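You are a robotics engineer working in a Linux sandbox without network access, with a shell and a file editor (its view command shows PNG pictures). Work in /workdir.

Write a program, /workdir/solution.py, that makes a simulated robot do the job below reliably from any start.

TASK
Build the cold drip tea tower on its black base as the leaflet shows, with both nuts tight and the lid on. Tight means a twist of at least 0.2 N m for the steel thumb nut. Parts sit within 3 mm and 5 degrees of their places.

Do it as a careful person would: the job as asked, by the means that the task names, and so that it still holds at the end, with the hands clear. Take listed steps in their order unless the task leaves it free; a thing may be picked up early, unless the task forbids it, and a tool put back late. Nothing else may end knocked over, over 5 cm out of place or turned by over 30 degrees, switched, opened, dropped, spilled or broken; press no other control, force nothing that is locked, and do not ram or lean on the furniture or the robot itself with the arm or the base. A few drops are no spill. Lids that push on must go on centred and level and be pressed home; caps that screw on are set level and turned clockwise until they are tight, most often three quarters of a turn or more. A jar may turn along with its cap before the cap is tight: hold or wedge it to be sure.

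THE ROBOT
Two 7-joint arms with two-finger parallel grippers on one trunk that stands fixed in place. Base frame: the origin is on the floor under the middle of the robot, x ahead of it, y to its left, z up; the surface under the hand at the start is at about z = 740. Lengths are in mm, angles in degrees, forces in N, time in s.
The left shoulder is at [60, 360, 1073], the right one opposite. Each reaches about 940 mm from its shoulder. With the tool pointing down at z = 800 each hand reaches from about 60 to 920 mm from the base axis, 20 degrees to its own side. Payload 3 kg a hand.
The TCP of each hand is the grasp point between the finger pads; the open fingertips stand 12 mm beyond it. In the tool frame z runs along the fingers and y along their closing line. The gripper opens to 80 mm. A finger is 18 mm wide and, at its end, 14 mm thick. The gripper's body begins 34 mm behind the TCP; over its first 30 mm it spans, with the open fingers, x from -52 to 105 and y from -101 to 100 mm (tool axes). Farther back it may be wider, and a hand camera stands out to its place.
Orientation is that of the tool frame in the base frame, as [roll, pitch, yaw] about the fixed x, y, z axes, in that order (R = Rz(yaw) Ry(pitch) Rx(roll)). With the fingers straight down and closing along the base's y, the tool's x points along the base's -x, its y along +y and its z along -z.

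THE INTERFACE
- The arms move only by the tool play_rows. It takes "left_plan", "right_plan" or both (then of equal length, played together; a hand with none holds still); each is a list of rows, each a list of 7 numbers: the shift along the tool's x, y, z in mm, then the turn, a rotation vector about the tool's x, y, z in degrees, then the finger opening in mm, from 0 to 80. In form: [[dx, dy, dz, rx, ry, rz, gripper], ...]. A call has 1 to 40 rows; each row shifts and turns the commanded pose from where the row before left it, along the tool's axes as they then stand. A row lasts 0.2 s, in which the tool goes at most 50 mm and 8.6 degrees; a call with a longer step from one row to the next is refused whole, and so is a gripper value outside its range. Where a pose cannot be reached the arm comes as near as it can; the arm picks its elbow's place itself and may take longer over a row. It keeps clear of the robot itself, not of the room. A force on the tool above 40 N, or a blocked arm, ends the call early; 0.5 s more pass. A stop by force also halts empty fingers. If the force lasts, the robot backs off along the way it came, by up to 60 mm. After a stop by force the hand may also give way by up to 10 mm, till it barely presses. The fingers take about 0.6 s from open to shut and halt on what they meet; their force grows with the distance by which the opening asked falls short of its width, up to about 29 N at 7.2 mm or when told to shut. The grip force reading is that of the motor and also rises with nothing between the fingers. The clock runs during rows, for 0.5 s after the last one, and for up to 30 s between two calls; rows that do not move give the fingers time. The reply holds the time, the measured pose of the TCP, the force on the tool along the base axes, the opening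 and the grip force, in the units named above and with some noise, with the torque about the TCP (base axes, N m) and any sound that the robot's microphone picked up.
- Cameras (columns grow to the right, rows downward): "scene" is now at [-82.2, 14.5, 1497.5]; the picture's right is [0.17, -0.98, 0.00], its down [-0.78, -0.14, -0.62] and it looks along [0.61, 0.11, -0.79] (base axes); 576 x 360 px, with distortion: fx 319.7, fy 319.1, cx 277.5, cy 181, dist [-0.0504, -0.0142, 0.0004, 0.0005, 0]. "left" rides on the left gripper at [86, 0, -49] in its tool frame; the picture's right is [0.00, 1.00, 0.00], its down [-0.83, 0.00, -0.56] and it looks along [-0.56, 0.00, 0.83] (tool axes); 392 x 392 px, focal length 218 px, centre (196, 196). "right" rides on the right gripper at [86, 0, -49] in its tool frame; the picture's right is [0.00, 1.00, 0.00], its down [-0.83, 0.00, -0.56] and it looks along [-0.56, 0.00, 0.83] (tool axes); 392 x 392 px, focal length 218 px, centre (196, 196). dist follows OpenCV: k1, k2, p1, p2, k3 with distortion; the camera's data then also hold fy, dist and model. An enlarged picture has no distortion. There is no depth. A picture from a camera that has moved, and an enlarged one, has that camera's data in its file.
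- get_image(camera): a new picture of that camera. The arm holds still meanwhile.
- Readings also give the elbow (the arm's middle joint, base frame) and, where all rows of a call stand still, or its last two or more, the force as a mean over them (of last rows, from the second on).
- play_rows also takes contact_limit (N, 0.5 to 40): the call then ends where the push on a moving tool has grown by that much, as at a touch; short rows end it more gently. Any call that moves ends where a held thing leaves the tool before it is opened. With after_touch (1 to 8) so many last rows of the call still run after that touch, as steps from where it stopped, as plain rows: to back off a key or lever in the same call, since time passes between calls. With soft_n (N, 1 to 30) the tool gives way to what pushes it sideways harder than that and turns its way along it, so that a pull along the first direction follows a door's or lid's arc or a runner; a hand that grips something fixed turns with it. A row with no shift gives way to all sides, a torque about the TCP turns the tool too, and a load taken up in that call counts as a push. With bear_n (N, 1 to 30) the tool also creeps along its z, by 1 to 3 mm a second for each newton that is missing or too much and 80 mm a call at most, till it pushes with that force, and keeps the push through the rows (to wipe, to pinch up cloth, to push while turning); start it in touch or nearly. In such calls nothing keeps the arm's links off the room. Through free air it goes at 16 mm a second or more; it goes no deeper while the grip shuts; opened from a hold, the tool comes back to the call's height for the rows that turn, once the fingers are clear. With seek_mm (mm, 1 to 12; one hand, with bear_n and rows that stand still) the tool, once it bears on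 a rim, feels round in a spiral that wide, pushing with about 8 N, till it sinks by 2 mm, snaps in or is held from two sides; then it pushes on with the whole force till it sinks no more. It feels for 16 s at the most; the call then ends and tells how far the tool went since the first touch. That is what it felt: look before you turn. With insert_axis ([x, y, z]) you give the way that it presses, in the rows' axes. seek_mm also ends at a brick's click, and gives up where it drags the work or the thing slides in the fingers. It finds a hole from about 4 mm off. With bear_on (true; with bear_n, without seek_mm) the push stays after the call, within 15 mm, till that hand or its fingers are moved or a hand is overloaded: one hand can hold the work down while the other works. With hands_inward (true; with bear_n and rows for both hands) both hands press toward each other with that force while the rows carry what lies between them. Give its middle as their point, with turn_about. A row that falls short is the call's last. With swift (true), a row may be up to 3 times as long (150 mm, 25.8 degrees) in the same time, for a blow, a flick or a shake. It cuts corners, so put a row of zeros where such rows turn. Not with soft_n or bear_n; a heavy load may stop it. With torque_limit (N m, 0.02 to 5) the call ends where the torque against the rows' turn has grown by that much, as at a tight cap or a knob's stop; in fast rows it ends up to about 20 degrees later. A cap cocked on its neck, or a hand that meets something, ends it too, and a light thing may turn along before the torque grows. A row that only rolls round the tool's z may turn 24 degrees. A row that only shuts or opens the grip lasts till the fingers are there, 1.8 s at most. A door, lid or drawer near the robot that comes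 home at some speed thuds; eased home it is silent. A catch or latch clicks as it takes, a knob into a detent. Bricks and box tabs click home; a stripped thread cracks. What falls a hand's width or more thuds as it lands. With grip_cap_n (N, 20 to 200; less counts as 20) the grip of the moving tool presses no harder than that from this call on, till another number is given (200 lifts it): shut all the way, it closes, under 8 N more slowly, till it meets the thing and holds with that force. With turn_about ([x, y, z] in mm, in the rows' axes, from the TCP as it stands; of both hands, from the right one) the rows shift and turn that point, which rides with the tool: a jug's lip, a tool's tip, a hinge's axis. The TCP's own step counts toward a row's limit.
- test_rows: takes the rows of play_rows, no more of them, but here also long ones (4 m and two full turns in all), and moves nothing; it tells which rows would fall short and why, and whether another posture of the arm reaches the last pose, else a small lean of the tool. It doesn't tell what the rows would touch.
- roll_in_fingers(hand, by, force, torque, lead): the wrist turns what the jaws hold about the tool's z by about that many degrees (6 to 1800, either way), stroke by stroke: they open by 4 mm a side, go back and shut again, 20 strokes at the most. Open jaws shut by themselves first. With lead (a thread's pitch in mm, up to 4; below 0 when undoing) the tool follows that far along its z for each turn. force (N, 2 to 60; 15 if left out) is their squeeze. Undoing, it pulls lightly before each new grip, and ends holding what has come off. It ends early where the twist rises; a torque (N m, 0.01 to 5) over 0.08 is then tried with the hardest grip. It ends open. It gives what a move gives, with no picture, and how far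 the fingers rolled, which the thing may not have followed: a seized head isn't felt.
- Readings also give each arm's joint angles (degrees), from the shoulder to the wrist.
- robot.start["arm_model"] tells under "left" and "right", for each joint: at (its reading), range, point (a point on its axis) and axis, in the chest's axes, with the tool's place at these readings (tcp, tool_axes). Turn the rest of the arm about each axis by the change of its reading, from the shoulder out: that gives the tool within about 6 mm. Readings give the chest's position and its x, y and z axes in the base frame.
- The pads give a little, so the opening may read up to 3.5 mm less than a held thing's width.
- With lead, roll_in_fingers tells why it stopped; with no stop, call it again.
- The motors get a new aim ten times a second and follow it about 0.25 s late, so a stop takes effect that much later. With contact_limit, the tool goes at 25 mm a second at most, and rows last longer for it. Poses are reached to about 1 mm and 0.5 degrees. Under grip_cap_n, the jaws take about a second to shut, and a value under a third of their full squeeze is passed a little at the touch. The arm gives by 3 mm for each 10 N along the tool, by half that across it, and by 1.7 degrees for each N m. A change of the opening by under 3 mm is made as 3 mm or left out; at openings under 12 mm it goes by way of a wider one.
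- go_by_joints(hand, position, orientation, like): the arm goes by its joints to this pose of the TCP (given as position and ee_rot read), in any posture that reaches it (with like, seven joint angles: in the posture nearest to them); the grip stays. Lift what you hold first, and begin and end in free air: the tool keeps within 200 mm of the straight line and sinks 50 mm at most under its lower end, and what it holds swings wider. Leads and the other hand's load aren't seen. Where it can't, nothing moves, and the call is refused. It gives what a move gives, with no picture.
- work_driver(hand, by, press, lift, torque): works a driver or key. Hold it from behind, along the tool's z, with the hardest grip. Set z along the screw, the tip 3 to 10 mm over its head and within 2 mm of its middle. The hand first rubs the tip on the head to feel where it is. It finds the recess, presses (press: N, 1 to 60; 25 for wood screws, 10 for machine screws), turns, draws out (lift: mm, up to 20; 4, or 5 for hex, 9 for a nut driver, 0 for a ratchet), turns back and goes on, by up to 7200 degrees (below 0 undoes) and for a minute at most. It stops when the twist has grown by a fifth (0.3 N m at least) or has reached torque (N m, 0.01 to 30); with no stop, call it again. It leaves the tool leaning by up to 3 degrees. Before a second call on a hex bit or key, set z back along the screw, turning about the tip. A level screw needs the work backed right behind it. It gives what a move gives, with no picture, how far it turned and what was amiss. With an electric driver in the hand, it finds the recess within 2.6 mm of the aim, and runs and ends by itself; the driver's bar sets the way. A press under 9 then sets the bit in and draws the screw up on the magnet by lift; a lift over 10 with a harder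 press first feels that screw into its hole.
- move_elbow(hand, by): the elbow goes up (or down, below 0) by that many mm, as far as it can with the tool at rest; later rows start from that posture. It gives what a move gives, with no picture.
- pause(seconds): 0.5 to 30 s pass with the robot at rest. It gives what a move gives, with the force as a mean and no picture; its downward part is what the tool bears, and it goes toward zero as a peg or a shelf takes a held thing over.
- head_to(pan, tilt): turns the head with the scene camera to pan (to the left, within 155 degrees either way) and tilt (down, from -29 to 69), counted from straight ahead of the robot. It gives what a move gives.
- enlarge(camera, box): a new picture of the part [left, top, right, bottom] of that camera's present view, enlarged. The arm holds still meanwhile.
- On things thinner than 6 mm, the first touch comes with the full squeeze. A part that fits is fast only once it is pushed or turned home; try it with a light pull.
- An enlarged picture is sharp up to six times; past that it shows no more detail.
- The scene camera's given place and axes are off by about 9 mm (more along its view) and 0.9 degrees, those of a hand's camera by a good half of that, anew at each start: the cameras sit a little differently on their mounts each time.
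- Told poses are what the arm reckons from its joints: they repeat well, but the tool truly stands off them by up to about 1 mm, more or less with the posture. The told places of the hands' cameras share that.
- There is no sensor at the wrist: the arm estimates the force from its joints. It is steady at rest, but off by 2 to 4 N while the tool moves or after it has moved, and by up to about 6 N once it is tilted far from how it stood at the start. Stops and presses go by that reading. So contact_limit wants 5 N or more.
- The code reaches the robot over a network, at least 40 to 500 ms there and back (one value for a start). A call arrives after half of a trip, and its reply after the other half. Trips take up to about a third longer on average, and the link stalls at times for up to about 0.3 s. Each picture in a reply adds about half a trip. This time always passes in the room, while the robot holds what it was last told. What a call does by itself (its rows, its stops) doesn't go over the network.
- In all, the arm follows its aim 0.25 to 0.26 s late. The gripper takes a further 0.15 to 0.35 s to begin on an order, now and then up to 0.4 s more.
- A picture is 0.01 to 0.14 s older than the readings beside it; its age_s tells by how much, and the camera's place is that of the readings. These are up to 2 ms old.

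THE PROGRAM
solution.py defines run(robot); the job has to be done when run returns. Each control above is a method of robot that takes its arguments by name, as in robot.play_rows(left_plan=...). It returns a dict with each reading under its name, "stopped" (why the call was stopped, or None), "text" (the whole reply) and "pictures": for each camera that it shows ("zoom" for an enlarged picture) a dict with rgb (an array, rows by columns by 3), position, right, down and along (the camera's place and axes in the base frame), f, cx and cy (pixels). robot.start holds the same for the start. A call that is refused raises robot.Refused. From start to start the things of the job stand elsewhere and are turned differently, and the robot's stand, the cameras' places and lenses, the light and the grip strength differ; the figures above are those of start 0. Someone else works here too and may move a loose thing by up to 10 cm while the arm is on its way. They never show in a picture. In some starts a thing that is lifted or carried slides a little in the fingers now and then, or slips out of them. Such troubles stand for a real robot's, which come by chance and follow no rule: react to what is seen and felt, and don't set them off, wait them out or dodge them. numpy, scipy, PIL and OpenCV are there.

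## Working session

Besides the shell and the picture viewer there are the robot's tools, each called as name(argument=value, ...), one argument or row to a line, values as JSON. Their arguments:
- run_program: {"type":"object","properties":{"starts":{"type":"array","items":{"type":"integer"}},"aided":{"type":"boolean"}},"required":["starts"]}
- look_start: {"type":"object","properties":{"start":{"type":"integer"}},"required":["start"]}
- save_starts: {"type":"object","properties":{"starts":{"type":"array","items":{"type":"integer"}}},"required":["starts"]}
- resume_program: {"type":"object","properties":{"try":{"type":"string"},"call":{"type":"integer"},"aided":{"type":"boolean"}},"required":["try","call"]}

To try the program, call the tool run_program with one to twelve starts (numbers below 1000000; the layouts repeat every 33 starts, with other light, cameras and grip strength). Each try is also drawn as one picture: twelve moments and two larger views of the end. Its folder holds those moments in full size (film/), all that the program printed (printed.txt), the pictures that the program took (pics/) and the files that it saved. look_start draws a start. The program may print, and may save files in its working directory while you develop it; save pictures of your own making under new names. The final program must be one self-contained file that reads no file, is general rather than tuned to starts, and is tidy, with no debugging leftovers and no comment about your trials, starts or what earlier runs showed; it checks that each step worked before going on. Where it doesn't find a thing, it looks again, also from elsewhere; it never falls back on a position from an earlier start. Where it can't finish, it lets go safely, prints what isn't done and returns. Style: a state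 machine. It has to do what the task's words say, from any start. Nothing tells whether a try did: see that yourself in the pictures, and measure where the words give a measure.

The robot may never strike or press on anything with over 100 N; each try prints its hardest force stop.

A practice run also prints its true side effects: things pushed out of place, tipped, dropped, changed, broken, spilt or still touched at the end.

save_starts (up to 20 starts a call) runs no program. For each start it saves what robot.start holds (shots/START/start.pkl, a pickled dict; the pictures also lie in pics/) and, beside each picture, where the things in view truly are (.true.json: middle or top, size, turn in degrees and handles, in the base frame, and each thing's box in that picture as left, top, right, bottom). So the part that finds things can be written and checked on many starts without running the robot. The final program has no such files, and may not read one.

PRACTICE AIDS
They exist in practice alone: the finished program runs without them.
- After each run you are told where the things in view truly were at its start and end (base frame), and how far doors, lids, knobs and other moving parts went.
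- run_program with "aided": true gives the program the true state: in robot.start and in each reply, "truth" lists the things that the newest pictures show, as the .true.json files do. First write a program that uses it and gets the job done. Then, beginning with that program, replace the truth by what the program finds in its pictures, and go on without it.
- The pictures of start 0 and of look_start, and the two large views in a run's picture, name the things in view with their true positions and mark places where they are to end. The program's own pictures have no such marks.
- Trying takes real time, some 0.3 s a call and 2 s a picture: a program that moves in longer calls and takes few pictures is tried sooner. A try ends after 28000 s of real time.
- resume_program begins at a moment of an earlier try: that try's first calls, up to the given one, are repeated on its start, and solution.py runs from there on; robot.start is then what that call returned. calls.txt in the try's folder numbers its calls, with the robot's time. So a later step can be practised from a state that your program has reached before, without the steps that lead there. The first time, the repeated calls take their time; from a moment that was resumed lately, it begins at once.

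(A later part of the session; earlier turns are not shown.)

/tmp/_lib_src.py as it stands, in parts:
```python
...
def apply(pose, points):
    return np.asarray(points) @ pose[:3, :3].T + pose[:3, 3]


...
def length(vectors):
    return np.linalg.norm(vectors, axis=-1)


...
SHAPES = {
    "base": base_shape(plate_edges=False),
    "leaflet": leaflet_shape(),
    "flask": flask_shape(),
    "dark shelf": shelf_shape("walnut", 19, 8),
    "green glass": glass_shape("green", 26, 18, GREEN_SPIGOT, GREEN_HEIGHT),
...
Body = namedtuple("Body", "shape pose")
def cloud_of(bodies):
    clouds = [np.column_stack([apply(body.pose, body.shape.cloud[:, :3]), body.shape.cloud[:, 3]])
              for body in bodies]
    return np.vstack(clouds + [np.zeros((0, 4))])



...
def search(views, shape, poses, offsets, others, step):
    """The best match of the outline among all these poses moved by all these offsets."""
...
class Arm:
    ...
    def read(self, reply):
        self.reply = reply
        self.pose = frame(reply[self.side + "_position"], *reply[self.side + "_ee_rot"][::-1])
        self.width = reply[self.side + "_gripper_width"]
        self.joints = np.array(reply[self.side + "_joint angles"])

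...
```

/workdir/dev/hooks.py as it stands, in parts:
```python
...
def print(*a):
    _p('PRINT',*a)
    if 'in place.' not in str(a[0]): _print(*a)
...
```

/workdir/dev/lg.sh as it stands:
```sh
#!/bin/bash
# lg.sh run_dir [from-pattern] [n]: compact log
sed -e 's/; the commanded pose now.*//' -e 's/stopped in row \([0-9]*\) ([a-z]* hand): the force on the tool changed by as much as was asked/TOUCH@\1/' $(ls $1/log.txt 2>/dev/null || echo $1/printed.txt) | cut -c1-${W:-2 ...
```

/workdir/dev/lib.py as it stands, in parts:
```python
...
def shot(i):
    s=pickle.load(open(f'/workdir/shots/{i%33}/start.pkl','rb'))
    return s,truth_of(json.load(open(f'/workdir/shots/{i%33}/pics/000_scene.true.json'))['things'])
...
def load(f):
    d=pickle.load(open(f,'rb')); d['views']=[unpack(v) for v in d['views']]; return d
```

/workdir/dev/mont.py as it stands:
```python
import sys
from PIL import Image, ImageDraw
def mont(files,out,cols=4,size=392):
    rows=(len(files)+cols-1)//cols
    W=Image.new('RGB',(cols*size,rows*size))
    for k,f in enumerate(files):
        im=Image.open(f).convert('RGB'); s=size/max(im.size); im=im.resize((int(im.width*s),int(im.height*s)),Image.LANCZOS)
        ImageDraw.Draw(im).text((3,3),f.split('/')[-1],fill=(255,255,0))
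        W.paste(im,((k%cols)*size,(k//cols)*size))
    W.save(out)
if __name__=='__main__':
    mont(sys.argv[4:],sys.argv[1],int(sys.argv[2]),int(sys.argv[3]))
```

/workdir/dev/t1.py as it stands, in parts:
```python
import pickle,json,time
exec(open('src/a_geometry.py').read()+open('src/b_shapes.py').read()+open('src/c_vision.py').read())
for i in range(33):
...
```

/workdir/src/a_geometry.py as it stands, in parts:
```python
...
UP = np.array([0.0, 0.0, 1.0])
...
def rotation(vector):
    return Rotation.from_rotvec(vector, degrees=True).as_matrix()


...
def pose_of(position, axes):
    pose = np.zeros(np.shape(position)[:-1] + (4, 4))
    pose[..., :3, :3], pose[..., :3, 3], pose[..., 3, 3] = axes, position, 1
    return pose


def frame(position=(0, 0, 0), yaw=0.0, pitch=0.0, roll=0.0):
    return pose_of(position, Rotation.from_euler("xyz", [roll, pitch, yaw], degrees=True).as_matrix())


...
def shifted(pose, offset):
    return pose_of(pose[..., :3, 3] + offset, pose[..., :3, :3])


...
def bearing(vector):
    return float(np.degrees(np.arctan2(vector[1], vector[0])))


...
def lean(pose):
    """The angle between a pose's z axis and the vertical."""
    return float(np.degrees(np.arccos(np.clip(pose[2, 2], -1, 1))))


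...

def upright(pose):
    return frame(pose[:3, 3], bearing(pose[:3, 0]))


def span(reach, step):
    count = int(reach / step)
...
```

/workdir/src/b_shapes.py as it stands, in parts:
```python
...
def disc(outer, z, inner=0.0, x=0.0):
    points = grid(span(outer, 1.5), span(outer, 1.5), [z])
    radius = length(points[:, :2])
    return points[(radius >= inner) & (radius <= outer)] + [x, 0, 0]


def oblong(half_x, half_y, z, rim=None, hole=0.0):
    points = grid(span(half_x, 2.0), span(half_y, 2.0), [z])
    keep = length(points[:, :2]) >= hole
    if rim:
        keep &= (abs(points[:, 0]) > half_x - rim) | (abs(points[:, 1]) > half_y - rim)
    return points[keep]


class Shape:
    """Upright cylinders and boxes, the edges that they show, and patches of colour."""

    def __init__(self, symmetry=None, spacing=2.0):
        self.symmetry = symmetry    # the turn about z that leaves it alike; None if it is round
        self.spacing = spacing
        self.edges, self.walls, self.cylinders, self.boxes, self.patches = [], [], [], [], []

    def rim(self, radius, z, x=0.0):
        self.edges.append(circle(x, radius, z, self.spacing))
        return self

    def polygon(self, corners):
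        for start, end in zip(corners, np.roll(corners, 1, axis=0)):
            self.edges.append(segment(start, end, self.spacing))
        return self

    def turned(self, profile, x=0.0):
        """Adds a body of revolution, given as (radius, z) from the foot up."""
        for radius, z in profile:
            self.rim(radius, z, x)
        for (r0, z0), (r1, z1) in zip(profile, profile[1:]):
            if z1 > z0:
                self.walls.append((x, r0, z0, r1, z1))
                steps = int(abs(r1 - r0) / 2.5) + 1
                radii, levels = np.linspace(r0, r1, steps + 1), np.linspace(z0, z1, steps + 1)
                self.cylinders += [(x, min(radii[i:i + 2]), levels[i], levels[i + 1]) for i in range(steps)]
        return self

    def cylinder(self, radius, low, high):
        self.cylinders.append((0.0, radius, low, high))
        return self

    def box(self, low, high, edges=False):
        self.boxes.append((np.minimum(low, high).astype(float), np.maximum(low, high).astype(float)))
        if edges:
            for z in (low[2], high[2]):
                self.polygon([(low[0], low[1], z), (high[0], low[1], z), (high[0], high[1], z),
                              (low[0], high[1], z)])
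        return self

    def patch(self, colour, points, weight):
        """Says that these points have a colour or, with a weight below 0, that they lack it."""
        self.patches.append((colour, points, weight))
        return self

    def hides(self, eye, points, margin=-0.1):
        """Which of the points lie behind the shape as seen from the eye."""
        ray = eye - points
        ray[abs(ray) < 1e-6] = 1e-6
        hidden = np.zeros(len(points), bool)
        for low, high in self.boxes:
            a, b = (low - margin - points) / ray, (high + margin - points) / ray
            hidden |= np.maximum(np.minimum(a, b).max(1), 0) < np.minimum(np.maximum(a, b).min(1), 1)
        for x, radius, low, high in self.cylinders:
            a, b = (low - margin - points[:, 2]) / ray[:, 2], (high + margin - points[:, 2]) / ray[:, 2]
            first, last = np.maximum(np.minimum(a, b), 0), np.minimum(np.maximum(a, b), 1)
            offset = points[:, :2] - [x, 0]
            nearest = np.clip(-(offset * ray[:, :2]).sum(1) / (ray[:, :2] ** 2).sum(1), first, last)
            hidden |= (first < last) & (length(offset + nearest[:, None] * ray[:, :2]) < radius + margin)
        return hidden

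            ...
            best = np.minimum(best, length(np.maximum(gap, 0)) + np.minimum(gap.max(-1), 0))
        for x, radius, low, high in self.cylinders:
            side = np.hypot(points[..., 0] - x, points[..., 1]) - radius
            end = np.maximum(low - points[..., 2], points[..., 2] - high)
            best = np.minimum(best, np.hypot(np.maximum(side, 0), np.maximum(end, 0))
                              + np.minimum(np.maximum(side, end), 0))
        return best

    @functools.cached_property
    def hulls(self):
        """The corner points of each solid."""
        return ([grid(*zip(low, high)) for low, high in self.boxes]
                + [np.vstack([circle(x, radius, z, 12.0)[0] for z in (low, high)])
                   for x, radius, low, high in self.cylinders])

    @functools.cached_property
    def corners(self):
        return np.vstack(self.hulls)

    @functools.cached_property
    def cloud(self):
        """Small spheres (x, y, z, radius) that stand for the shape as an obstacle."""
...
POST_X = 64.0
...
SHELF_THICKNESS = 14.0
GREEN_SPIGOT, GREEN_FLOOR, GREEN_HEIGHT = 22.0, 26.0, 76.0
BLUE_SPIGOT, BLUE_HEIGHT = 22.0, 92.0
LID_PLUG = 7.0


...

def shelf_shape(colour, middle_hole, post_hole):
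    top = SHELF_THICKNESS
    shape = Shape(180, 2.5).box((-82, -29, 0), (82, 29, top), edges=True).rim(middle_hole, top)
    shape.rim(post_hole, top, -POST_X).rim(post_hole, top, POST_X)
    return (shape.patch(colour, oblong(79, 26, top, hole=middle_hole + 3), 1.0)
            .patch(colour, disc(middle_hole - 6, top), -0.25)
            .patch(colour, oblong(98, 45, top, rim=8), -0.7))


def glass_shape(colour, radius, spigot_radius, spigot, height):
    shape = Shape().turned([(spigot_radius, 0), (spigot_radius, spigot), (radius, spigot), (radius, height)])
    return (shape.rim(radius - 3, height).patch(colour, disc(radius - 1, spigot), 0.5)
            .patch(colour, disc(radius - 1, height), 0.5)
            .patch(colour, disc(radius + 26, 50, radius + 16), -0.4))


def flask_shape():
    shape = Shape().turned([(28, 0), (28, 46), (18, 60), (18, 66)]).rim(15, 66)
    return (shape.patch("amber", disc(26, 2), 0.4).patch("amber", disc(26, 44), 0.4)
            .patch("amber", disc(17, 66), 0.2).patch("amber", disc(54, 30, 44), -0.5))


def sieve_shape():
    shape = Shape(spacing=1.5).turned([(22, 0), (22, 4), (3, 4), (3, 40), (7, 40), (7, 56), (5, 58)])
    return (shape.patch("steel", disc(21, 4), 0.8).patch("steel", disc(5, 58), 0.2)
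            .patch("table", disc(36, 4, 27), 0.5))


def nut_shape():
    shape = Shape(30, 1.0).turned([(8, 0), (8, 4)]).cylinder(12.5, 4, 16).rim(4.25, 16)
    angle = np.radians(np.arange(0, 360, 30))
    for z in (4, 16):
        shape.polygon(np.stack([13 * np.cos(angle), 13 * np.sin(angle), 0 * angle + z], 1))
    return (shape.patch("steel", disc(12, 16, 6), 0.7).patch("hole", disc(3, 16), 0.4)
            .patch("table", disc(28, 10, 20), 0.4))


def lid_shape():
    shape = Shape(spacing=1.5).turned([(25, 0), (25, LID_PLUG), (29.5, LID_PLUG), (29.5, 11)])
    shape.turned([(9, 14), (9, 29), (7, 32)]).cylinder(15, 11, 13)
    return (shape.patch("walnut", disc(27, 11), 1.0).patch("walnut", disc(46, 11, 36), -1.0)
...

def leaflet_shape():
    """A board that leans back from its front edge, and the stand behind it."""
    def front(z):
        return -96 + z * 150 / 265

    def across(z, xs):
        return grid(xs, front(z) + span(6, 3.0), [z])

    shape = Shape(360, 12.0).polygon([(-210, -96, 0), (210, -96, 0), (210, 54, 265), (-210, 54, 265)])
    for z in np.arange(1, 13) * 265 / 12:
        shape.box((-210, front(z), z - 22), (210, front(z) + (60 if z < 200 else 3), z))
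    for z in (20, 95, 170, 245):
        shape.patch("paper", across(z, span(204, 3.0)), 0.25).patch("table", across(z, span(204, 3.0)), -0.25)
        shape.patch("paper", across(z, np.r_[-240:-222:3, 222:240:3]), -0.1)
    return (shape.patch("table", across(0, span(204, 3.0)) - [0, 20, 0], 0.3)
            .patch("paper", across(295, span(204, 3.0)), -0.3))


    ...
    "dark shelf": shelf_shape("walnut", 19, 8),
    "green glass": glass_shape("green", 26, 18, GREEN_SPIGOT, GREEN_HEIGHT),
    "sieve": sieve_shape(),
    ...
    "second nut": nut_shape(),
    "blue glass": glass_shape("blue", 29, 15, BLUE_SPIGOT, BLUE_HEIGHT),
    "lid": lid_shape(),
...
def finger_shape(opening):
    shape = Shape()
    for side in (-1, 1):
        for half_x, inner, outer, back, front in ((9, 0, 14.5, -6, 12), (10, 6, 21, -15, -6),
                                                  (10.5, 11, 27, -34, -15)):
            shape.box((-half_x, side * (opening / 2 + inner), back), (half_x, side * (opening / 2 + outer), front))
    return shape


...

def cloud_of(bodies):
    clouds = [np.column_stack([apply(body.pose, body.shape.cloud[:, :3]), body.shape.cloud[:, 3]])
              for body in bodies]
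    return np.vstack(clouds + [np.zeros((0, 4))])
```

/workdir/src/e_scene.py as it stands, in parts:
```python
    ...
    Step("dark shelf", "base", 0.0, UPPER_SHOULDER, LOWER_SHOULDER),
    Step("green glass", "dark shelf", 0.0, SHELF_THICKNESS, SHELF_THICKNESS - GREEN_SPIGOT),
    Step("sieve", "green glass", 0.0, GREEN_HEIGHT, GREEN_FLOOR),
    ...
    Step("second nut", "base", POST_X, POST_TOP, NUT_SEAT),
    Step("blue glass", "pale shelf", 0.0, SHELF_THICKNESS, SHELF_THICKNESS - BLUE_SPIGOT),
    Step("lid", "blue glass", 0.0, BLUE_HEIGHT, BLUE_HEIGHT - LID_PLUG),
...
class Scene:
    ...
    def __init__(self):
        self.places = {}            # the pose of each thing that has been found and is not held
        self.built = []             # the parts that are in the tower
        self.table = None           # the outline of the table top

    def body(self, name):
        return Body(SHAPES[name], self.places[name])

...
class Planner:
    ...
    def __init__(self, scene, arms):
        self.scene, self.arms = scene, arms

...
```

```bash
cd /workdir; W=260 dev/lg.sh runs/011_start10 | awk '/STATE carry pale/,/STATE choose first/' | cut -c10-190 | head -52; grep -v -E "tea|leaf|glass|shelf|nut|lid" truth_all.txt | head -5; python3 - <<'E'
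import json,collections
S=collections.defaultdict(list)
for i in range(33):
    for t in json.load(open(f'/workdir/shots/{i}/pics/000_scene.true.json'))['things']:
        S[t['name']].append(t['centre']+t['size'])
import numpy as np
for k,v in S.items(): v=np.array(v); print(k,len(v),v.min(0),v.max(0)[:3])
E
```

```text
209] STATE carry pale shelf cpu 45 pics 80
210]     rows35 l [437.9, 174.0, 1001.5] [179.8, 0.0, -133.0] F [0.3, -0.2, -0.6] M [0.07, 0.18, 0.1] w 12.7 j3 125.9  
211]   held pale shelf q 0.63 foot [ 0.4  21.7  13.53] moved [ 0.22  1.23 -0.56] turn [-0.75  0.34 -0.06] | truth-est [-1.28  0.49  0.02] yaw -133.0 tilt 0
211]   measure base q 0.76 col 0.98 [476.03 140.03 739.55] yaw 47.21 lean 0.05 moved [ 0.71  0.83 -0.06] | truth-est [0.03 0.06 0.45] yaw -133.0 tilt 0
211] STATE insert pale shelf cpu 46 pics 81
212]     rows9 l [491.7, 125.6, 987.9] [-179.4, 0.2, -132.9] F [-1.8, 0.3, -1.0] M [-0.1, -0.06, 0.22] w 12.7 j3 114.1  
213]     rows1 l [491.8, 125.7, 984.5] [-179.3, 0.3, -132.9] F [-0.3, -0.5, 0.1] M [0.07, 0.26, 0.18] w 12.7 j3 113.6  
214]   held pale shelf q 0.68 foot [ 0.47 21.79 13.53] moved [ 0.07  0.09 -0.  ] turn [ 0.18  0.04 -0.25] | truth-est [-0.67  0.81  0.16] yaw -133.0 tilt 1
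215]     rows3 l [491.6, 125.6, 981.4] [-179.7, 0.6, -133.5] F [-0.5, 0.2, -0.2] M [-0.17, 0.15, 0.23] w 12.7 j3 113.1  
216]     rows2 l [492.3, 125.4, 980.9] [-179.3, 0.2, -133.0] F [-0.7, 0.2, -0.9] M [-0.15, 0.11, 0.06] w 12.7 j3 112.9  
217]     rows26 l [493.1, 125.5, 963.5] [-179.3, 0.2, -132.9] F [-0.8, -0.9, -0.4] M [-0.02, 0.16, 0.16] w 12.7 j3 110.1 TOUCH@15
217]   sink False foot 210.2 entry 224.0 seat 196.0 off [ 0.75 -0.75] F [-0.8, -0.9, -0.4]
218]     rows7 l [492.2, 125.2, 984.0] [-179.3, 0.2, -132.9] F [-1.0, -0.3, -1.5] M [-0.06, 0.2, -0.02] w 12.7 j3 112.2  
219]   held pale shelf q 0.74 foot [ 0.49 22.12 13.4 ] moved [ 0.03  0.33 -0.13] turn [-0.18  0.1  -0.07] | truth-est [0.13 0.09 0.72] yaw -133.0 tilt 0
220]     rows3 l [492.0, 124.4, 981.0] [-179.6, 0.6, -133.5] F [-0.1, -0.3, -0.6] M [-0.06, 0.3, 0.08] w 12.7 j3 111.8  
221]     rows2 l [492.0, 125.4, 980.6] [-179.6, 0.6, -133.5] F [-0.8, -0.6, -0.9] M [-0.01, 0.17, 0.1] w 12.7 j3 111.8  
222]     rows2 l [492.2, 124.9, 980.5] [-179.3, 0.2, -133.5] F [-0.7, 0.0, -1.5] M [-0.08, 0.2, 0.07] w 12.7 j3 111.6  
223]     rows25 l [492.8, 125.2, 963.3] [-179.3, 0.2, -133.4] F [-0.6, -1.2, -0.3] M [0.03, 0.14, 0.12] w 12.7 j3 108.6 TOUCH@14
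223]   sink False foot 210.1 entry 224.0 seat 196.0 off [ 0.49 -0.39] F [-0.6, -1.2, -0.3]
224]     rows6 l [492.7, 124.8, 980.3] [-179.3, 0.2, -133.5] F [-1.8, 0.7, -2.3] M [-0.18, -0.05, 0.06] w 12.7 j3 110.6  
225]     rows2 l [492.7, 124.8, 980.2] [-179.3, 0.2, -133.5] F [-1.8, 0.7, -2.2] M [-0.18, -0.09, 0.08] w 12.7 j3 110.6  
226]     rows2 l [493.2, 125.1, 979.9] [-179.6, 0.6, -132.9] F [-1.1, 1.1, -0.5] M [-0.09, 0.15, -0.01] w 12.7 j3 110.5  
227]     rows2 l [493.5, 125.3, 980.7] [-179.2, 0.2, -133.4] F [-0.4, 1.3, -1.1] M [-0.14, 0.09, -0.02] w 12.7 j3 110.4  
228]     rows2 l [493.4, 125.2, 980.6] [-179.2, 0.2, -133.4] F [-0.4, 1.3, -0.9] M [-0.16, 0.07, -0.01] w 12.7 j3 110.4  
229]     rows25 l [493.3, 124.8, 963.0] [-179.6, 0.4, -133.3] F [-1.5, -0.5, 0.7] M [-0.03, 0.03, 0.27] w 12.7 j3 107.3 TOUCH@14
229]   sink False foot 209.9 entry 224.0 seat 196.0 off [ 0.55 -0.96] F [-1.5, -0.5, 0.7]
230]     rows6 l [492.8, 125.0, 980.1] [-179.5, 0.3, -133.4] F [-0.8, -0.3, -1.5] M [0.01, 0.09, -0.01] w 12.7 j3 109.4  
231]     rows2 l [492.8, 125.1, 980.0] [-179.5, 0.3, -133.4] F [-0.8, -0.3, -1.6] M [0.01, 0.08, -0.03] w 12.7 j3 109.4  
232]     rows2 l [491.1, 125.8, 980.3] [-179.5, 0.3, -133.4] F [-0.4, 0.0, -1.6] M [0.04, 0.18, 0.23] w 12.7 j3 109.9  
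233]     rows2 l [491.1, 125.6, 980.3] [-179.5, 0.3, -133.4] F [-0.5, 0.0, -1.5] M [0.02, 0.17, 0.24] w 12.7 j3 109.9  
234]     rows25 l [492.1, 125.3, 957.1] [-179.6, 0.0, -133.1] F [-0.2, -0.6, 0.7] M [0.02, -0.06, 0.15] w 12.7 j3 105.0 TOUCH@17
234]   sink False foot 204.0 entry 224.0 seat 196.0 off [-0.08  0.26] F [-0.2, -0.6, 0.7]
235]     rows7 l [491.7, 125.2, 980.2] [-179.3, 0.4, -133.1] F [-0.2, -0.2, -0.6] M [-0.05, 0.0, 0.12] w 12.7 j3 108.8  
236]     rows2 l [491.7, 125.3, 980.3] [-179.3, 0.4, -133.1] F [-0.2, 0.5, -0.9] M [-0.16, 0.02, 0.1] w 12.7 j3 108.8  
237]     rows2 l [492.5, 124.4, 979.6] [-179.6, 0.3, -133.3] F [-0.5, 1.1, -1.2] M [0.02, 0.11, 0.23] w 12.7 j3 107.9  
238]     rows24 l [493.2, 124.1, 962.5] [-179.6, 0.3, -133.2] F [-1.8, 0.1, -0.4] M [-0.03, 0.05, 0.03] w 12.7 j3 103.5 TOUCH@14
238]   sink False foot 209.4 entry 224.0 seat 196.0 off [-0.1  -1.36] F [-1.8, 0.1, -0.4]
239]     rows6 l [492.7, 124.1, 980.0] [-179.6, 0.2, -133.3] F [-1.1, -1.1, -1.5] M [0.0, 0.05, 0.05] w 12.7 j3 106.9  
240]     rows2 l [492.1, 125.9, 980.4] [-179.2, 0.6, -133.4] F [-0.2, -1.5, -0.9] M [0.04, 0.17, 0.14] w 12.7 j3 107.8  
241]     rows25 l [492.4, 125.7, 962.4] [-179.2, 0.0, -133.1] F [-0.2, -1.6, 1.0] M [-0.19, 0.13, 0.07] w 12.7 j3 102.6 TOUCH@15
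241]   sink False foot 209.1 entry 224.0 seat 196.0 off [0.42 0.21] F [-0.2, -1.6, 1.0]
242]     rows6 l [492.7, 125.8, 981.0] [-179.5, 0.6, -133.5] F [-0.2, 0.2, -0.4] M [-0.13, 0.15, 0.04] w 12.7 j3 106.9  
243]     rows2 l [491.5, 124.7, 979.6] [-179.5, 0.6, -133.5] F [-0.4, 0.4, -0.4] M [-0.31, 0.06, 0.13] w 12.7 j3 106.8  
244]     rows24 l [492.4, 124.8, 957.0] [-179.2, 0.1, -133.4] F [2.1, 0.0, -1.8] M [-0.07, 0.14, 0.17] w 12.7 j3 99.7 TOUCH@16
244]   sink False foot 203.7 entry 224.0 seat 196.0 off [-0.1 -0.4] F [2.1, 0.0, -1.8]
245]     rows7 l [492.1, 124.8, 981.2] [-179.3, 0.4, -133.2] F [-0.8, 0.8, -0.9] M [0.01, 0.14, 0.07] w 12.7 j3 106.3  
246]     rows2 l [492.8, 124.7, 980.1] [-179.3, 0.4, -133.1] F [-1.2, 0.2, -0.6] M [0.06, 0.2, 0.12] w 12.7 j3 105.7  
247]     rows2 l [493.7, 125.3, 980.3] [-179.4, 0.3, -133.4] F [-1.9, 1.5, -1.7] M [-0.14, 0.26, 0.32] w 12.7 j3 105.4  
248]     rows25 l [493.8, 124.6, 967.7] [-179.6, 0.6, -133.2] F [-1.6, -0.2, -0.3] M [0.01, -0.1, 0.01] w 12.7 j3 101.3 TOUCH@12
248]   sink False foot 214.6 entry 224.0 seat 196.0 off [ 0.75 -1.46] F [-1.6, -0.2, -0.3]
249]     rows5 l [493.6, 124.8, 979.9] [-179.3, 0.3, -133.2] F [-0.4, -0.8, -0.7] M [0.05, 0.14, 0.06] w 12.7 j3 104.9  
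250]     rows2 l [492.5, 126.7, 980.6] [-179.3, 0.3, -133.2] F [-0.3, 0.6, -1.1] M [-0.22, 0.18, 0.02] w 12.7 j3 105.7  
0 [433.8, 365.0, 1033.4] [481.5, -60.7, 1002.8] [10.0, 52.0]
1 [556.3, 296.9, 1093.8] [502.9, -189.4, 1067.7] [7.6, 48.5]
2 [526.5, 319.9, 1037.2] [512.8, -143.6, 1060.9] [0.6, 50.5]
3 [636.3, 273.3, 1043.9] [560.1, -266.7, 1081.0] [-6.7, 52.5]
4 [495.9, 285.8, 1095.9] [655.4, -166.9, 1093.4] [14.9, 53.6]
tea tower base 33 [ 395. -220.  852.  180.  120.  224.] [612. 241. 852.]
amber tea flask 33 [ 506. -251.  773.   56.   56.   66.] [917. 319. 773.]
green leaf glass 33 [ 522. -227.  778.   52.   52.   76.] [926. 320. 778.]
blue water glass 33 [ 269. -263.  786.   58.   58.   92.] [637. 283. 786.]
dark lower shelf 33 [ 413. -198.  747.  164.   58.   14.] [837. 156. 747.]
pale upper shelf 33 [ 642. -337.  747.  164.   58.   14.] [857. 256. 747.]
leaf sieve 33 [ 278. -199.  769.   44.   44.   58.] [750. 387. 769.]
wooden tower lid 33 [ 235. -264.  756.   59.   59.   32.] [739. 338. 756.]
steel thumb nut 66 [ 261. -320.  748.   26.   26.   16.] [761. 265. 748.]
tea tower leaflet 33 [563. 185. 873. 420. 193. 265.] [804. 495. 873.]
```

```bash
cd /workdir; W=330 dev/lg.sh runs/011_start1 | awk '/STATE grasp first/,/STATE choose blue/' | cut -c10-330 | grep -v -E "STATE|rows2 " | head -60
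```

```text
274]     rows11 r [721.0, -62.6, 792.9] [179.8, -29.9, 119.9] F [-0.9, -0.5, 0.9] M [-0.29, -0.28, -0.15] w 47.9 j3 34.2  
275]   measure first nut q 0.07 col 0.00 [725.33 -57.69 740.32] yaw 14.42 lean 0.00 moved [ 4.38  4.95 -0.  ] | truth-est [-82.33 -18.31  -0.32] yaw -101.0 tilt 0
, grasp: the part is not under the fingers
276]     rows1 r [721.1, -62.8, 793.2] [179.8, -29.9, 119.9] F [-1.0, -0.3, 0.9] M [-0.31, -0.28, -0.14] w 47.9 j3 34.1  
277]     rows11 r [721.4, -62.4, 882.8] [179.8, -29.9, 119.9] F [-0.6, -1.2, 0.0] M [0.11, -0.16, -0.18] w 47.9 j3 37.3  
278]     rows31 r [470.1, -220.4, 1229.8] [179.8, -15.0, -179.9] F [0.0, -0.2, 0.2] M [-0.23, -0.16, 0.0] w 47.9 j3 43.9  
283]     rows21 r [329.9, -520.4, 1149.3] [-180.0, 0.2, 179.9] F [-1.5, 0.2, -0.4] M [-0.19, -0.26, -0.17] w 47.9 j3 9.4  
284]     rows21 l [469.4, 220.0, 1230.3] [-179.8, -14.9, 179.9] F [-0.2, 0.7, 0.6] M [0.06, 0.01, 0.04] w 21.3 j3 51.8  
288]   find first nut True [644.32 -74.12 740.13] yaw -10.59 lean 0.00 | truth-est [-1.32 -1.88 -0.13] yaw -101.0 tilt 0
288]   leaflet [756.79 347.02 740.91] yaw 4.72 lean 0.04 
288]   choose first nut right direct w 25 tilt 0 gap 3 ease 54 [644.32 -74.12 756.13]
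289]     rows1 r [329.9, -520.4, 1149.4] [179.9, 0.1, 179.9] F [-0.7, 0.1, -0.6] M [-0.08, -0.32, -0.17] w 47.9 j3 9.4  
290]     rows21 l [328.1, 519.6, 1151.1] [-179.9, 0.0, -179.9] F [0.5, -0.3, 0.5] M [0.29, 0.04, 0.17] w 21.3 j3 15.0  
291]     rows40 r [644.4, -74.2, 846.4] [-179.8, 0.1, 154.2] F [-0.5, 0.7, 0.8] M [-0.33, -0.19, -0.04] w 47.9 j3 37.7  
292]     rows1 r [644.4, -74.3, 846.5] [-179.8, 0.1, 154.2] F [-0.4, 0.8, 0.8] M [-0.34, -0.18, -0.03] w 47.9 j3 37.7  
293]   measure first nut q 0.77 col 0.99 [643.26 -76.22 740.08] yaw -10.74 lean 0.00 moved [-1.06 -2.09 -0.05] | truth-est [-0.26  0.22 -0.08] yaw -101.0 tilt 0
295]     rows11 r [644.0, -75.9, 792.0] [-179.8, 0.1, 154.2] F [-1.1, -0.1, -0.7] M [0.04, -0.26, -0.14] w 47.9 j3 34.7  
296]   measure first nut q 0.81 col 0.93 [643.62 -76.27 739.74] yaw -11.24 lean 0.00 moved [ 0.36 -0.06 -0.35] | truth-est [-0.62  0.27  0.26] yaw -101.0 tilt 0
297]     rows15 r [643.5, -75.7, 755.3] [-179.8, 0.1, 154.2] F [0.7, 0.3, -0.1] M [-0.31, 0.06, 0.0] w 47.9 j3 31.8  
298]   measure first nut q 0.86 col 0.37 [643.81 -76.5  739.8 ] yaw -11.34 lean 0.00 moved [ 0.19 -0.23  0.06] | truth-est [-0.81  0.5   0.2 ] yaw -101.0 tilt 0
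300]     rows1 r [643.5, -76.6, 755.6] [179.8, -0.1, 154.2] F [-0.4, 0.7, -0.8] M [-0.27, -0.2, -0.15] w 24.1 j3 32.0  
301]     rows7 r [643.2, -77.2, 846.1] [179.8, -0.1, 154.2] F [-0.4, 0.9, -2.1] M [0.04, -0.27, -0.06] w 24.1 j3 38.4  
302]     rows40 r [487.0, 51.4, 1004.9] [179.9, -0.1, -32.4] F [-0.4, 0.1, -0.3] M [-0.07, -0.3, -0.03] w 24.1 j3 81.3  
303]     rows1 r [486.9, 51.3, 1004.9] [179.9, -0.1, -32.4] F [-0.3, 0.3, -0.5] M [-0.09, -0.29, -0.03] w 24.1 j3 81.3  
304]   held first nut q 0.80 foot [-0.2   0.33 15.94] moved [0.06 0.16 0.13] turn [ 0.02  0.03 -0.04] | truth-est [ 0.54  0.69 -0.13] yaw 72.0 tilt 1
304]   measure base q 0.83 col 0.96 [548.87  49.11 738.95] yaw -3.00 lean 0.03 moved [-1.03  0.35 -0.16] | truth-est [ 1.09 -0.08  1.05] yaw -3.0 tilt 0
305]     rows3 r [485.9, 52.3, 992.0] [179.9, -0.1, -32.4] F [0.0, 0.0, -0.5] M [-0.03, -0.22, -0.15] w 24.1 j3 79.9  
307]   held first nut q 0.88 foot [-0.16  0.19 15.86] moved [ 0.04 -0.14 -0.08] turn [ 0.1  -0.19  0.01] | truth-est [0.23 0.59 0.44] yaw 72.0 tilt 1
307]   adjust base [549.2   48.93 738.92] yaw -2.99 lean 0.03 moved [ 0.33 -0.18 -0.03]
308]     rows3 r [485.8, 52.4, 982.8] [179.9, -0.1, -32.4] F [-0.7, -1.1, -0.7] M [0.04, -0.32, -0.05] w 24.1 j3 78.9  
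309]     rows26 r [485.8, 51.7, 973.4] [179.8, -0.1, -32.4] F [-0.6, -1.3, -0.3] M [-0.23, -0.1, -0.06] w 23.4 j3 77.9 TOUCH@15
309]   sink True foot 218.6 entry 224.0 seat 210.0 off [ 0.23 -0.62] F [-0.6, -1.3, -0.3]
310]     roll_in_fingers r [486.2, 51.7, 969.5] [-179.3, -0.3, 136.6] F [-0.8, -0.2, 0.0] M [-0.06, -0.31, 0.03] w 37.8 j3 18.6  ['fingers rolled: 1090.0', 'strokes: 7']
311]     roll_in_fingers r [485.9, 51.7, 966.4] [-179.4, -0.9, 126.3] F [-1.7, -0.9, 0.2] M [-0.01, -0.54, -0.14] w 37.8 j3 10.9  ['fingers rolled: 910.0', 'strokes: 6']
312]     roll_in_fingers r [485.7, 51.6, 966.1] [179.5, -0.9, -179.8] F [0.8, -0.1, -0.4] M [-0.24, 0.03, -0.18] w 37.4 j3 16.3 the twist at the wrist rose to the torque asked for ['fingers rolled: 148.0', 'strokes: 4', 'stopped: the twist at the wrist rose to the torque asked for']
313]     rows1 r [485.7, 51.6, 966.1] [179.5, -0.9, -179.8] F [0.7, 0.0, -0.2] M [-0.25, 0.02, -0.18] w 30.4 j3 16.3  
314]     rows6 r [485.7, 51.2, 1011.3] [179.5, -0.9, -179.8] F [-0.8, -1.1, -0.5] M [0.0, -0.46, -0.17] w 30.4 j3 16.7  
315]   measure first nut q 0.90 col 0.00 [485.65  52.11 950.31] yaw 157.60 lean 0.02 moved [ 0.29 -0.1   1.36] | truth-est [-0.65 -0.1  -0.31] yaw 68.0 tilt 0
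 nut is in place.
315]   choose second nut right relay w 25 tilt 15 gap 18 ease 27 [584.24 179.78 758.37]
316]     rows1 r [485.7, 51.3, 1011.2] [179.5, -0.9, -179.8] F [-0.7, -1.0, -0.4] M [-0.02, -0.45, -0.18] w 47.6 j3 16.7  
317]     rows39 r [583.9, 180.4, 848.9] [-180.0, -15.2, -65.8] F [0.0, -0.2, -0.4] M [-0.23, -0.11, -0.1] w 47.6 j3 19.9  
318]   measure second nut q 0.78 col 0.86 [584.97 178.58 741.61] yaw 9.72 lean 0.00 moved [ 0.74 -1.2   0.24] | truth-est [ 0.03  1.42 -1.61] yaw 160.0 tilt 0
320]     rows11 r [584.1, 179.4, 794.5] [-179.8, -14.8, -65.3] F [-0.4, -0.5, -0.9] M [-0.19, -0.21, 0.05] w 47.6 j3 18.9  
321]   measure second nut q 0.94 col 0.61 [585.14 178.44 740.4 ] yaw 10.08 lean 0.00 moved [ 0.17 -0.14 -1.21] | truth-est [-0.14  1.56 -0.4 ] yaw 160.0 tilt 0
323]     rows15 r [585.7, 177.9, 757.4] [-180.0, -15.2, -64.8] F [-1.4, -0.4, -0.5] M [-0.11, -0.6, -0.05] w 47.6 j3 17.8  
324]   measure second nut q 0.78 col 0.45 [585.05 178.55 740.09] yaw 10.17 lean 0.00 moved [-0.1   0.11 -0.31] | truth-est [-0.05  1.45 -0.09] yaw 160.0 tilt 0
327]     rows1 r [584.5, 178.4, 757.5] [-180.0, -15.2, -64.8] F [-0.9, -0.5, -0.1] M [-0.28, -0.48, 0.09] w 24.8 j3 17.8  
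328]     rows7 r [584.6, 178.4, 839.2] [-179.9, -15.1, -64.8] F [-0.7, 0.2, -0.2] M [-0.09, -0.34, -0.19] w 12.6 j3 19.2 stopped in row 5 (right hand): the held thing left the tool; the commanded pose is now the measured one ['stopped in row 5 (right hand): the held thing left the tool; the commanded pose is now the mea
t, grasp: the part has left the fingers
329]     rows1 r [584.7, 178.5, 839.2] [179.9, -15.2, -64.8] F [-0.9, 0.6, -1.2] M [-0.11, -0.46, -0.02] w 30.4 j3 19.2  
330]     rows11 r [585.1, 178.1, 929.1] [179.9, -15.2, -64.8] F [-0.7, 0.8, -2.5] M [-0.47, -0.33, 0.03] w 30.4 j3 20.3  
331]     rows37 r [470.9, -219.9, 1230.5] [179.9, -14.9, -179.8] F [-0.6, -0.6, 0.3] M [0.02, -0.35, -0.14] w 30.4 j3 6.0  
336]     rows21 r [330.3, -519.9, 1150.5] [-179.9, -0.1, 179.8] F [-0.8, -1.4, -1.2] M [-0.02, -0.45, -0.1] w 30.4 j3 -17.9  
337]     rows21 l [468.0, 220.0, 1231.5] [180.0, -15.2, -179.8] F [-1.7, 0.2, -0.6] M [0.13, -0.16, -0.23] w 21.3 j3 50.8  
341]   find second nut True [582.7  180.54 740.01] yaw 9.60 lean 0.00 | truth-est [ 0.3   0.46 -0.01] yaw 160.0 tilt 0
341]   leaflet [756.79 347.02 740.91] yaw 4.72 lean 0.04 
341]   choose second nut right relay w 25 tilt 15 gap 17 ease 27 [582.7  180.54 757.01]
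342]     rows1 r [330.3, -519.9, 1150.6] [-179.9, -0.1, 179.8] F [-1.0, -0.7, -2.0] M [-0.08, -0.26, -0.03] w 47.6 j3 -17.9  
343]     rows21 l [327.7, 519.2, 1151.5] [-179.9, -0.3, 179.8] F [-0.9, -0.1, 2.4] M [0.29, -0.11, -0.11] w 21.3 j3 14.2  
```

```bash
cd /workdir; W=400 dev/lg.sh runs/011_start1 | grep -n -E "force on|above|stops so far" | head -3 | cut -c1-420; W=330 dev/lg.sh runs/011_start1 | grep -B7 -A3 -m1 "stops so far" | cut -c10-250; python3 dev/mont.py v/m.png 1 1400 runs/011_start1/film.png
```

```text
470:[1019.2 c374]     rows1 r [557.9, -103.2, 755.6] [179.9, -0.2, -89.7] F [-1.2, -1.3, 0.2] M [-0.04, -0.48, -0.08] w 23.4 j3 3.5 stopped in row 1 (right hand): the force on the tool passed its limit at 40 N (the readings are from after the stop); the commanded pose is now the measured one ['stops so far: 1, the hardest at 40 N', 'stopped in row 1 (right hand): the force on the tool passed its limit
471:[1021.3 c375]     rows7 r [557.7, -103.2, 846.6] [179.8, -0.2, -89.7] F [-0.7, 0.0, -2.8] M [-0.25, -0.27, -0.1] w 23.4 j3 5.6  ['stops so far: 1, the hardest at 40 N']
473:[1028.4 c376]     rows32 r [612.9, 46.3, 1005.6] [179.8, -0.2, 147.1] F [-1.5, 0.1, -1.2] M [-0.21, -0.39, -0.31] w 23.4 j3 -1.5  ['stops so far: 1, the hardest at 40 N']
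367] STATE grasp second nut cpu 68 pics 124
368]     rows2 r [558.5, -103.7, 846.5] [179.9, 0.3, -89.1] F [-0.1, -0.7, -1.1] M [-0.11, -0.3, 0.06] w 47.9 j3 5.2  
369]     rows11 r [558.4, -104.1, 791.7] [179.9, 0.3, -89.2] F [-0.1, -1.3, -1.4] M [-0.05, -0.3, 0.12] w 47.9 j3 4.5  
370]   measure second nut q 0.79 col 0.70 [ 557.96 -103.6   740.36] yaw -165.04 lean 0.00 moved [-0.12 -0.46  0.04] | truth-est [ 0.04  1.6  -0.36] yaw -15.0 tilt 0
371]     rows2 r [557.5, -103.3, 791.7] [179.9, -0.2, -89.7] F [-0.6, -0.7, -0.8] M [0.01, -0.16, -0.07] w 47.9 j3 4.0  
372]     rows15 r [558.0, -103.0, 755.4] [179.9, -0.2, -89.7] F [-0.9, -0.4, 0.3] M [-0.09, -0.33, -0.03] w 47.9 j3 3.5  
373]   measure second nut q 0.77 col 0.62 [ 557.94 -103.15  740.03] yaw -164.71 lean 0.01 moved [-0.02  0.46 -0.33] | truth-est [ 0.06  1.15 -0.03] yaw -15.0 tilt 0
374]     rows1 r [557.9, -103.2, 755.6] [179.9, -0.2, -89.7] F [-1.2, -1.3, 0.2] M [-0.04, -0.48, -0.08] w 23.4 j3 3.5 stopped in row 1 (right hand): the force on the tool passed its limit at 40 N (the readings are from after the stop); the 
375]     rows7 r [557.7, -103.2, 846.6] [179.8, -0.2, -89.7] F [-0.7, 0.0, -2.8] M [-0.25, -0.27, -0.1] w 23.4 j3 5.6  ['stops so far: 1, the hardest at 40 N']
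375] STATE carry second nut cpu 69 pics 126
376]     rows32 r [612.9, 46.3, 1005.6] [179.8, -0.2, 147.1] F [-1.5, 0.1, -1.2] M [-0.21, -0.39, -0.31] w 23.4 j3 -1.5  ['stops so far: 1, the hardest at 40 N']
```

```bash
cd /workdir; python3 - <<'E'
import re,glob,numpy as np
for f in sorted(glob.glob('runs/0*/printed.txt')):
    for l in open(f):
        m=re.search(r'held (.*) q (\S+) foot \[(.*?)\] moved \[(.*?)\] turn \[(.*?)\]',l)
        if m:
            mv=np.array(m.group(4).split(),float); t=np.array(m.group(5).split(),float)
            if np.linalg.norm(mv)>1.6 or np.linalg.norm(t)>1.2: print(f[5:17],m.group(1),m.group(2),mv,t)
E
cat > dev/t13.py <<'E'
exec(open('/workdir/dev/lib.py').read())
out=[]
for i in range(33):
    s,T=shot(i)
    cl=cloud_of([Body(SHAPES['leaflet'],T['leaflet'])]); cl=cl[cl[:,2]>740+235]
    out.append((round(min(length(cl[:,:2]-apply(T['base'],[x,0,0])[:2]).min() for x in(-64,64))),i))
print(sorted(out)[:8])
E
python3 dev/t13.py
```

```text
010_start0/p flask 0.72 [-0.43  1.65 -0.19] [-0.04 -0.27 -0.01]
010_start0/p dark shelf 0.42 [ 0.33  0.42 -0.56] [-0.21  0.25  1.21]
010_start0/p dark shelf 0.69 [-0.08  1.37  1.01] [ 0.15 -0.72  0.08]
010_start16/ pale shelf 0.91 [ 0.37 -2.09 -0.12] [-0.11  0.01 -0.13]
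010_start16/ pale shelf 0.95 [-0.2  -1.47  0.94] [-0.82 -0.5  -0.29]
010_start3/p flask 0.70 [ 0.42 -0.4   3.97] [ 0.41 -0.05  0.01]
011_start0/p first nut 0.98 [-0.71 -0.65 -0.47] [ 0.31 -4.37 -0.26]
011_start1/p pale shelf 0.82 [0.15 1.61 0.2 ] [-0.06  0.04  0.01]
011_start10/ flask 0.72 [ 0.24  0.02 -0.61] [ 0.37  1.66 -0.23]
011_start10/ flask 0.69 [-1.56  0.55  0.1 ] [-0.01 -0.25  0.  ]
011_start10/ pale shelf 0.91 [-0.89 -0.11 -0.28] [0.6  4.06 0.37]
011_start2/p flask 0.69 [-0.25 -0.15 -0.13] [-0.12  1.21  0.09]
011_start4/p sieve 0.72 [0.39 0.72 3.06] [-0.14 -0.59 -0.01]
011_start4/p pale shelf 0.92 [0.08 1.78 0.02] [ 0.44 -0.05 -0.04]
011_start5/p dark shelf 0.90 [ 0.01 -0.13  3.76] [0.41 0.05 0.01]
011_start6/p first nut 0.92 [-1.86 -0.03  0.94] [-0.01 -0.97  0.  ]
011_start9/p pale shelf 0.96 [ 0.24 -0.    2.71] [-0.2   2.51 -0.03]
011_start9/p pale shelf 0.98 [0.33 1.38 6.17] [ 0.39 -0.08 -0.11]
[(198, 29), (208, 11), (215, 28), (236, 6), (250, 5), (275, 30), (282, 4), (298, 10)]
```

```bash
cd /workdir; cp -r src src_v1; python3 - <<'E'
import re
p='src/a_geometry.py'; s=open(p).read()
s=s.replace('''def upright(pose):
    return frame(pose[:3, 3], bearing(pose[:3, 0]))


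''','''def fallen(pose):
    return lean(pose) > 10


def turned_by(pose, yaw):
    """The pose turned about the vertical through its origin."""
    return pose_of(pose[:3, 3], rotation(yaw * UP) @ pose[:3, :3])


''')
open(p,'w').write(s)

p='src/b_shapes.py'; s=open(p).read()
s=s.replace('''    def __init__(self, symmetry=None, spacing=2.0):
        self.symmetry = symmetry    # the turn about z that leaves it alike; None if it is round
        self.spacing = spacing
''','''    def __init__(self, symmetry=None, spacing=2.0, colour=None, leans=(0,), steady=0):
        self.symmetry = symmetry    # the turn about z that leaves it alike; None if it is round
        self.spacing = spacing      # of the points along its edges
        self.colour = colour        # what gives it away however it lies
        self.leans = leans          # those in which it can rest on the table
        self.steady = steady        # tipped by this much, it falls back safely
''')
s=s.replace('''    def turned(self, profile, x=0.0):
        """Adds a body of revolution, given as (radius, z) from the foot up."""
        for radius, z in profile:
            self.rim(radius, z, x)
''','''    def turned(self, profile, x=0.0, rounded=0.0):
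        """Adds a body of revolution, as (radius, z) from the foot up; a rounded foot shows higher."""
        for radius, z in profile:
            self.rim(radius, max(z, rounded), x)
''')
s=s.replace('''    def hides(self, eye''','''    def resting(self, angle):
        """Its pose when it leans by the angle, with its middle over the origin and its underside at 0."""
        pose = frame(pitch=angle)
        lowest = min((z * pose[2, 2] - radius * abs(pose[2, 0]) for _, radius, *ends in self.cylinders
                      for z in ends), default=0.0)
        return shifted(pose, [-pose[0, 2] * self.middle[2], 0, -lowest])

    def hides(self, eye''')
s=s.replace('''    @functools.cached_property
    def cloud(self):''','''    @functools.cached_property
    def middle(self):
        return UP * self.corners[:, 2].max() / 2

    @functools.cached_property
    def cloud(self):''')
s=s.replace('''GREEN_SPIGOT, GREEN_FLOOR, GREEN_HEIGHT = 22.0, 26.0, 76.0
BLUE_SPIGOT, BLUE_HEIGHT = 22.0, 92.0
LID_PLUG = 7.0
''','''SPIGOT, GREEN_FLOOR, GREEN_HEIGHT, BLUE_HEIGHT = 22.0, 27.0, 76.3, 92.4
LID_PLUG = 8.0
''')
a=s.index('def shelf_shape'); b=s.index('def leaflet_shape')
s=s[:a]+'''def shelf_shape(colour, middle_hole, post_hole):
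    top = SHELF_THICKNESS
    shape = Shape(180, 2.5, colour).box((-82, -29, 0), (82, 29, top), edges=True).rim(middle_hole, top)
    shape.rim(post_hole, top, -POST_X).rim(post_hole, top, POST_X)
    return (shape.patch(colour, oblong(79, 26, top, hole=middle_hole + 3), 1.0)
            .patch(colour, disc(middle_hole - 6, top), -0.25)
            .patch(colour, oblong(98, 45, top, rim=8), -0.7))


def glass_shape(colour, radius, spigot_radius, shoulder, height):
    on_spigot = np.degrees(np.arctan2(SPIGOT, radius - spigot_radius))
    shape = Shape(colour=colour, leans=(0, on_spigot, 90, 180), steady=6)
    shape.turned([(spigot_radius, 0), (spigot_radius, shoulder), (radius, shoulder), (radius, height)],
                 rounded=0.8)
    return (shape.rim(radius - 3, height).patch(colour, disc(radius - 1, shoulder), 0.5)
            .patch(colour, disc(radius - 1, height), 0.5)
            .patch(colour, disc(radius + 26, 50, radius + 16), -0.4))


def flask_shape():
    shape = Shape(colour="amber", leans=(0, 90, 180), steady=12)
    shape.turned([(27.9, 0), (27.9, 46), (18, 60.4), (18, 66)], rounded=1.0).rim(15, 66)
    return (shape.patch("amber", disc(26, 2), 0.4).patch("amber", disc(26, 44), 0.4)
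            .patch("amber", disc(17, 66), 0.2).patch("amber", disc(54, 30, 44), -0.5))


def sieve_shape():
    shape = Shape(spacing=1.5, colour="edge", leans=(0, 106), steady=20)
    shape.turned([(21.9, 0), (22, 4), (3, 4), (3, 39.4), (7, 39.4), (7, 55.5), (5, 57.6)])
    return (shape.patch("steel", disc(21, 4), 0.8).patch("steel", disc(5, 58), 0.2)
            .patch("table", disc(36, 4, 27), 0.5))


def nut_shape():
    shape = Shape(30, 1.0, "edge", leans=(0, 90, 180), steady=16)
    shape.turned([(8, 0), (8, 4)]).cylinder(12.5, 4, 16).rim(4.3, 0).rim(4.3, 16)
    angle = np.radians(np.arange(15, 360, 30))
    for z in (4, 16):
        shape.polygon(np.stack([13 * np.cos(angle), 13 * np.sin(angle), 0 * angle + z], 1))
    return (shape.patch("steel", disc(12, 16, 6), 0.7).patch("hole", disc(3, 16), 0.4)
            .patch("table", disc(28, 10, 20), 0.4))


def lid_shape():
    shape = Shape(spacing=1.5, colour="walnut", leans=(0, 137), steady=56)
    shape.turned([(25, 0), (25, LID_PLUG), (29.4, LID_PLUG), (29.4, 12)])
    shape.turned([(9, 14.4), (9, 29.5), (7, 32.5)]).cylinder(15, 12, 13.5)
    return (shape.patch("walnut", disc(27, 12), 1.0).patch("walnut", disc(46, 12, 36), -1.0)
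            .patch("table", disc(46, 12, 36), 0.3))


'''+s[b:]
s=s.replace('glass_shape("green", 26, 18, GREEN_SPIGOT, GREEN_HEIGHT)','glass_shape("green", 25.95, 17.9, 22.9, GREEN_HEIGHT)')
s=s.replace('glass_shape("blue", 29, 15, BLUE_SPIGOT, BLUE_HEIGHT)','glass_shape("blue", 28.9, 15, 23.5, BLUE_HEIGHT)')
s=s.replace('''            shape.box((-half_x, side * (opening / 2 + inner), back), (half_x, side * (opening / 2 + outer), front))
''','''            shape.box((-half_x, side * (opening / 2 + inner), back),
                      (half_x, side * (opening / 2 + outer), front))
''')
s=s.replace('''def cloud_of(bodies):''','''def corners_of(*bodies):
    return np.vstack([apply(body.pose, body.shape.corners) for body in bodies])


def cloud_of(bodies):''')
open(p,'w').write(s)
E
sed -i 's/GREEN_SPIGOT/SPIGOT/; s/BLUE_SPIGOT/SPIGOT/' src/e_scene.py; python3 dev/t10.py 2>&1 | grep -E -A8 "^(sieve|lid|green|blue)" | head -50
```

```text
(no output)
```

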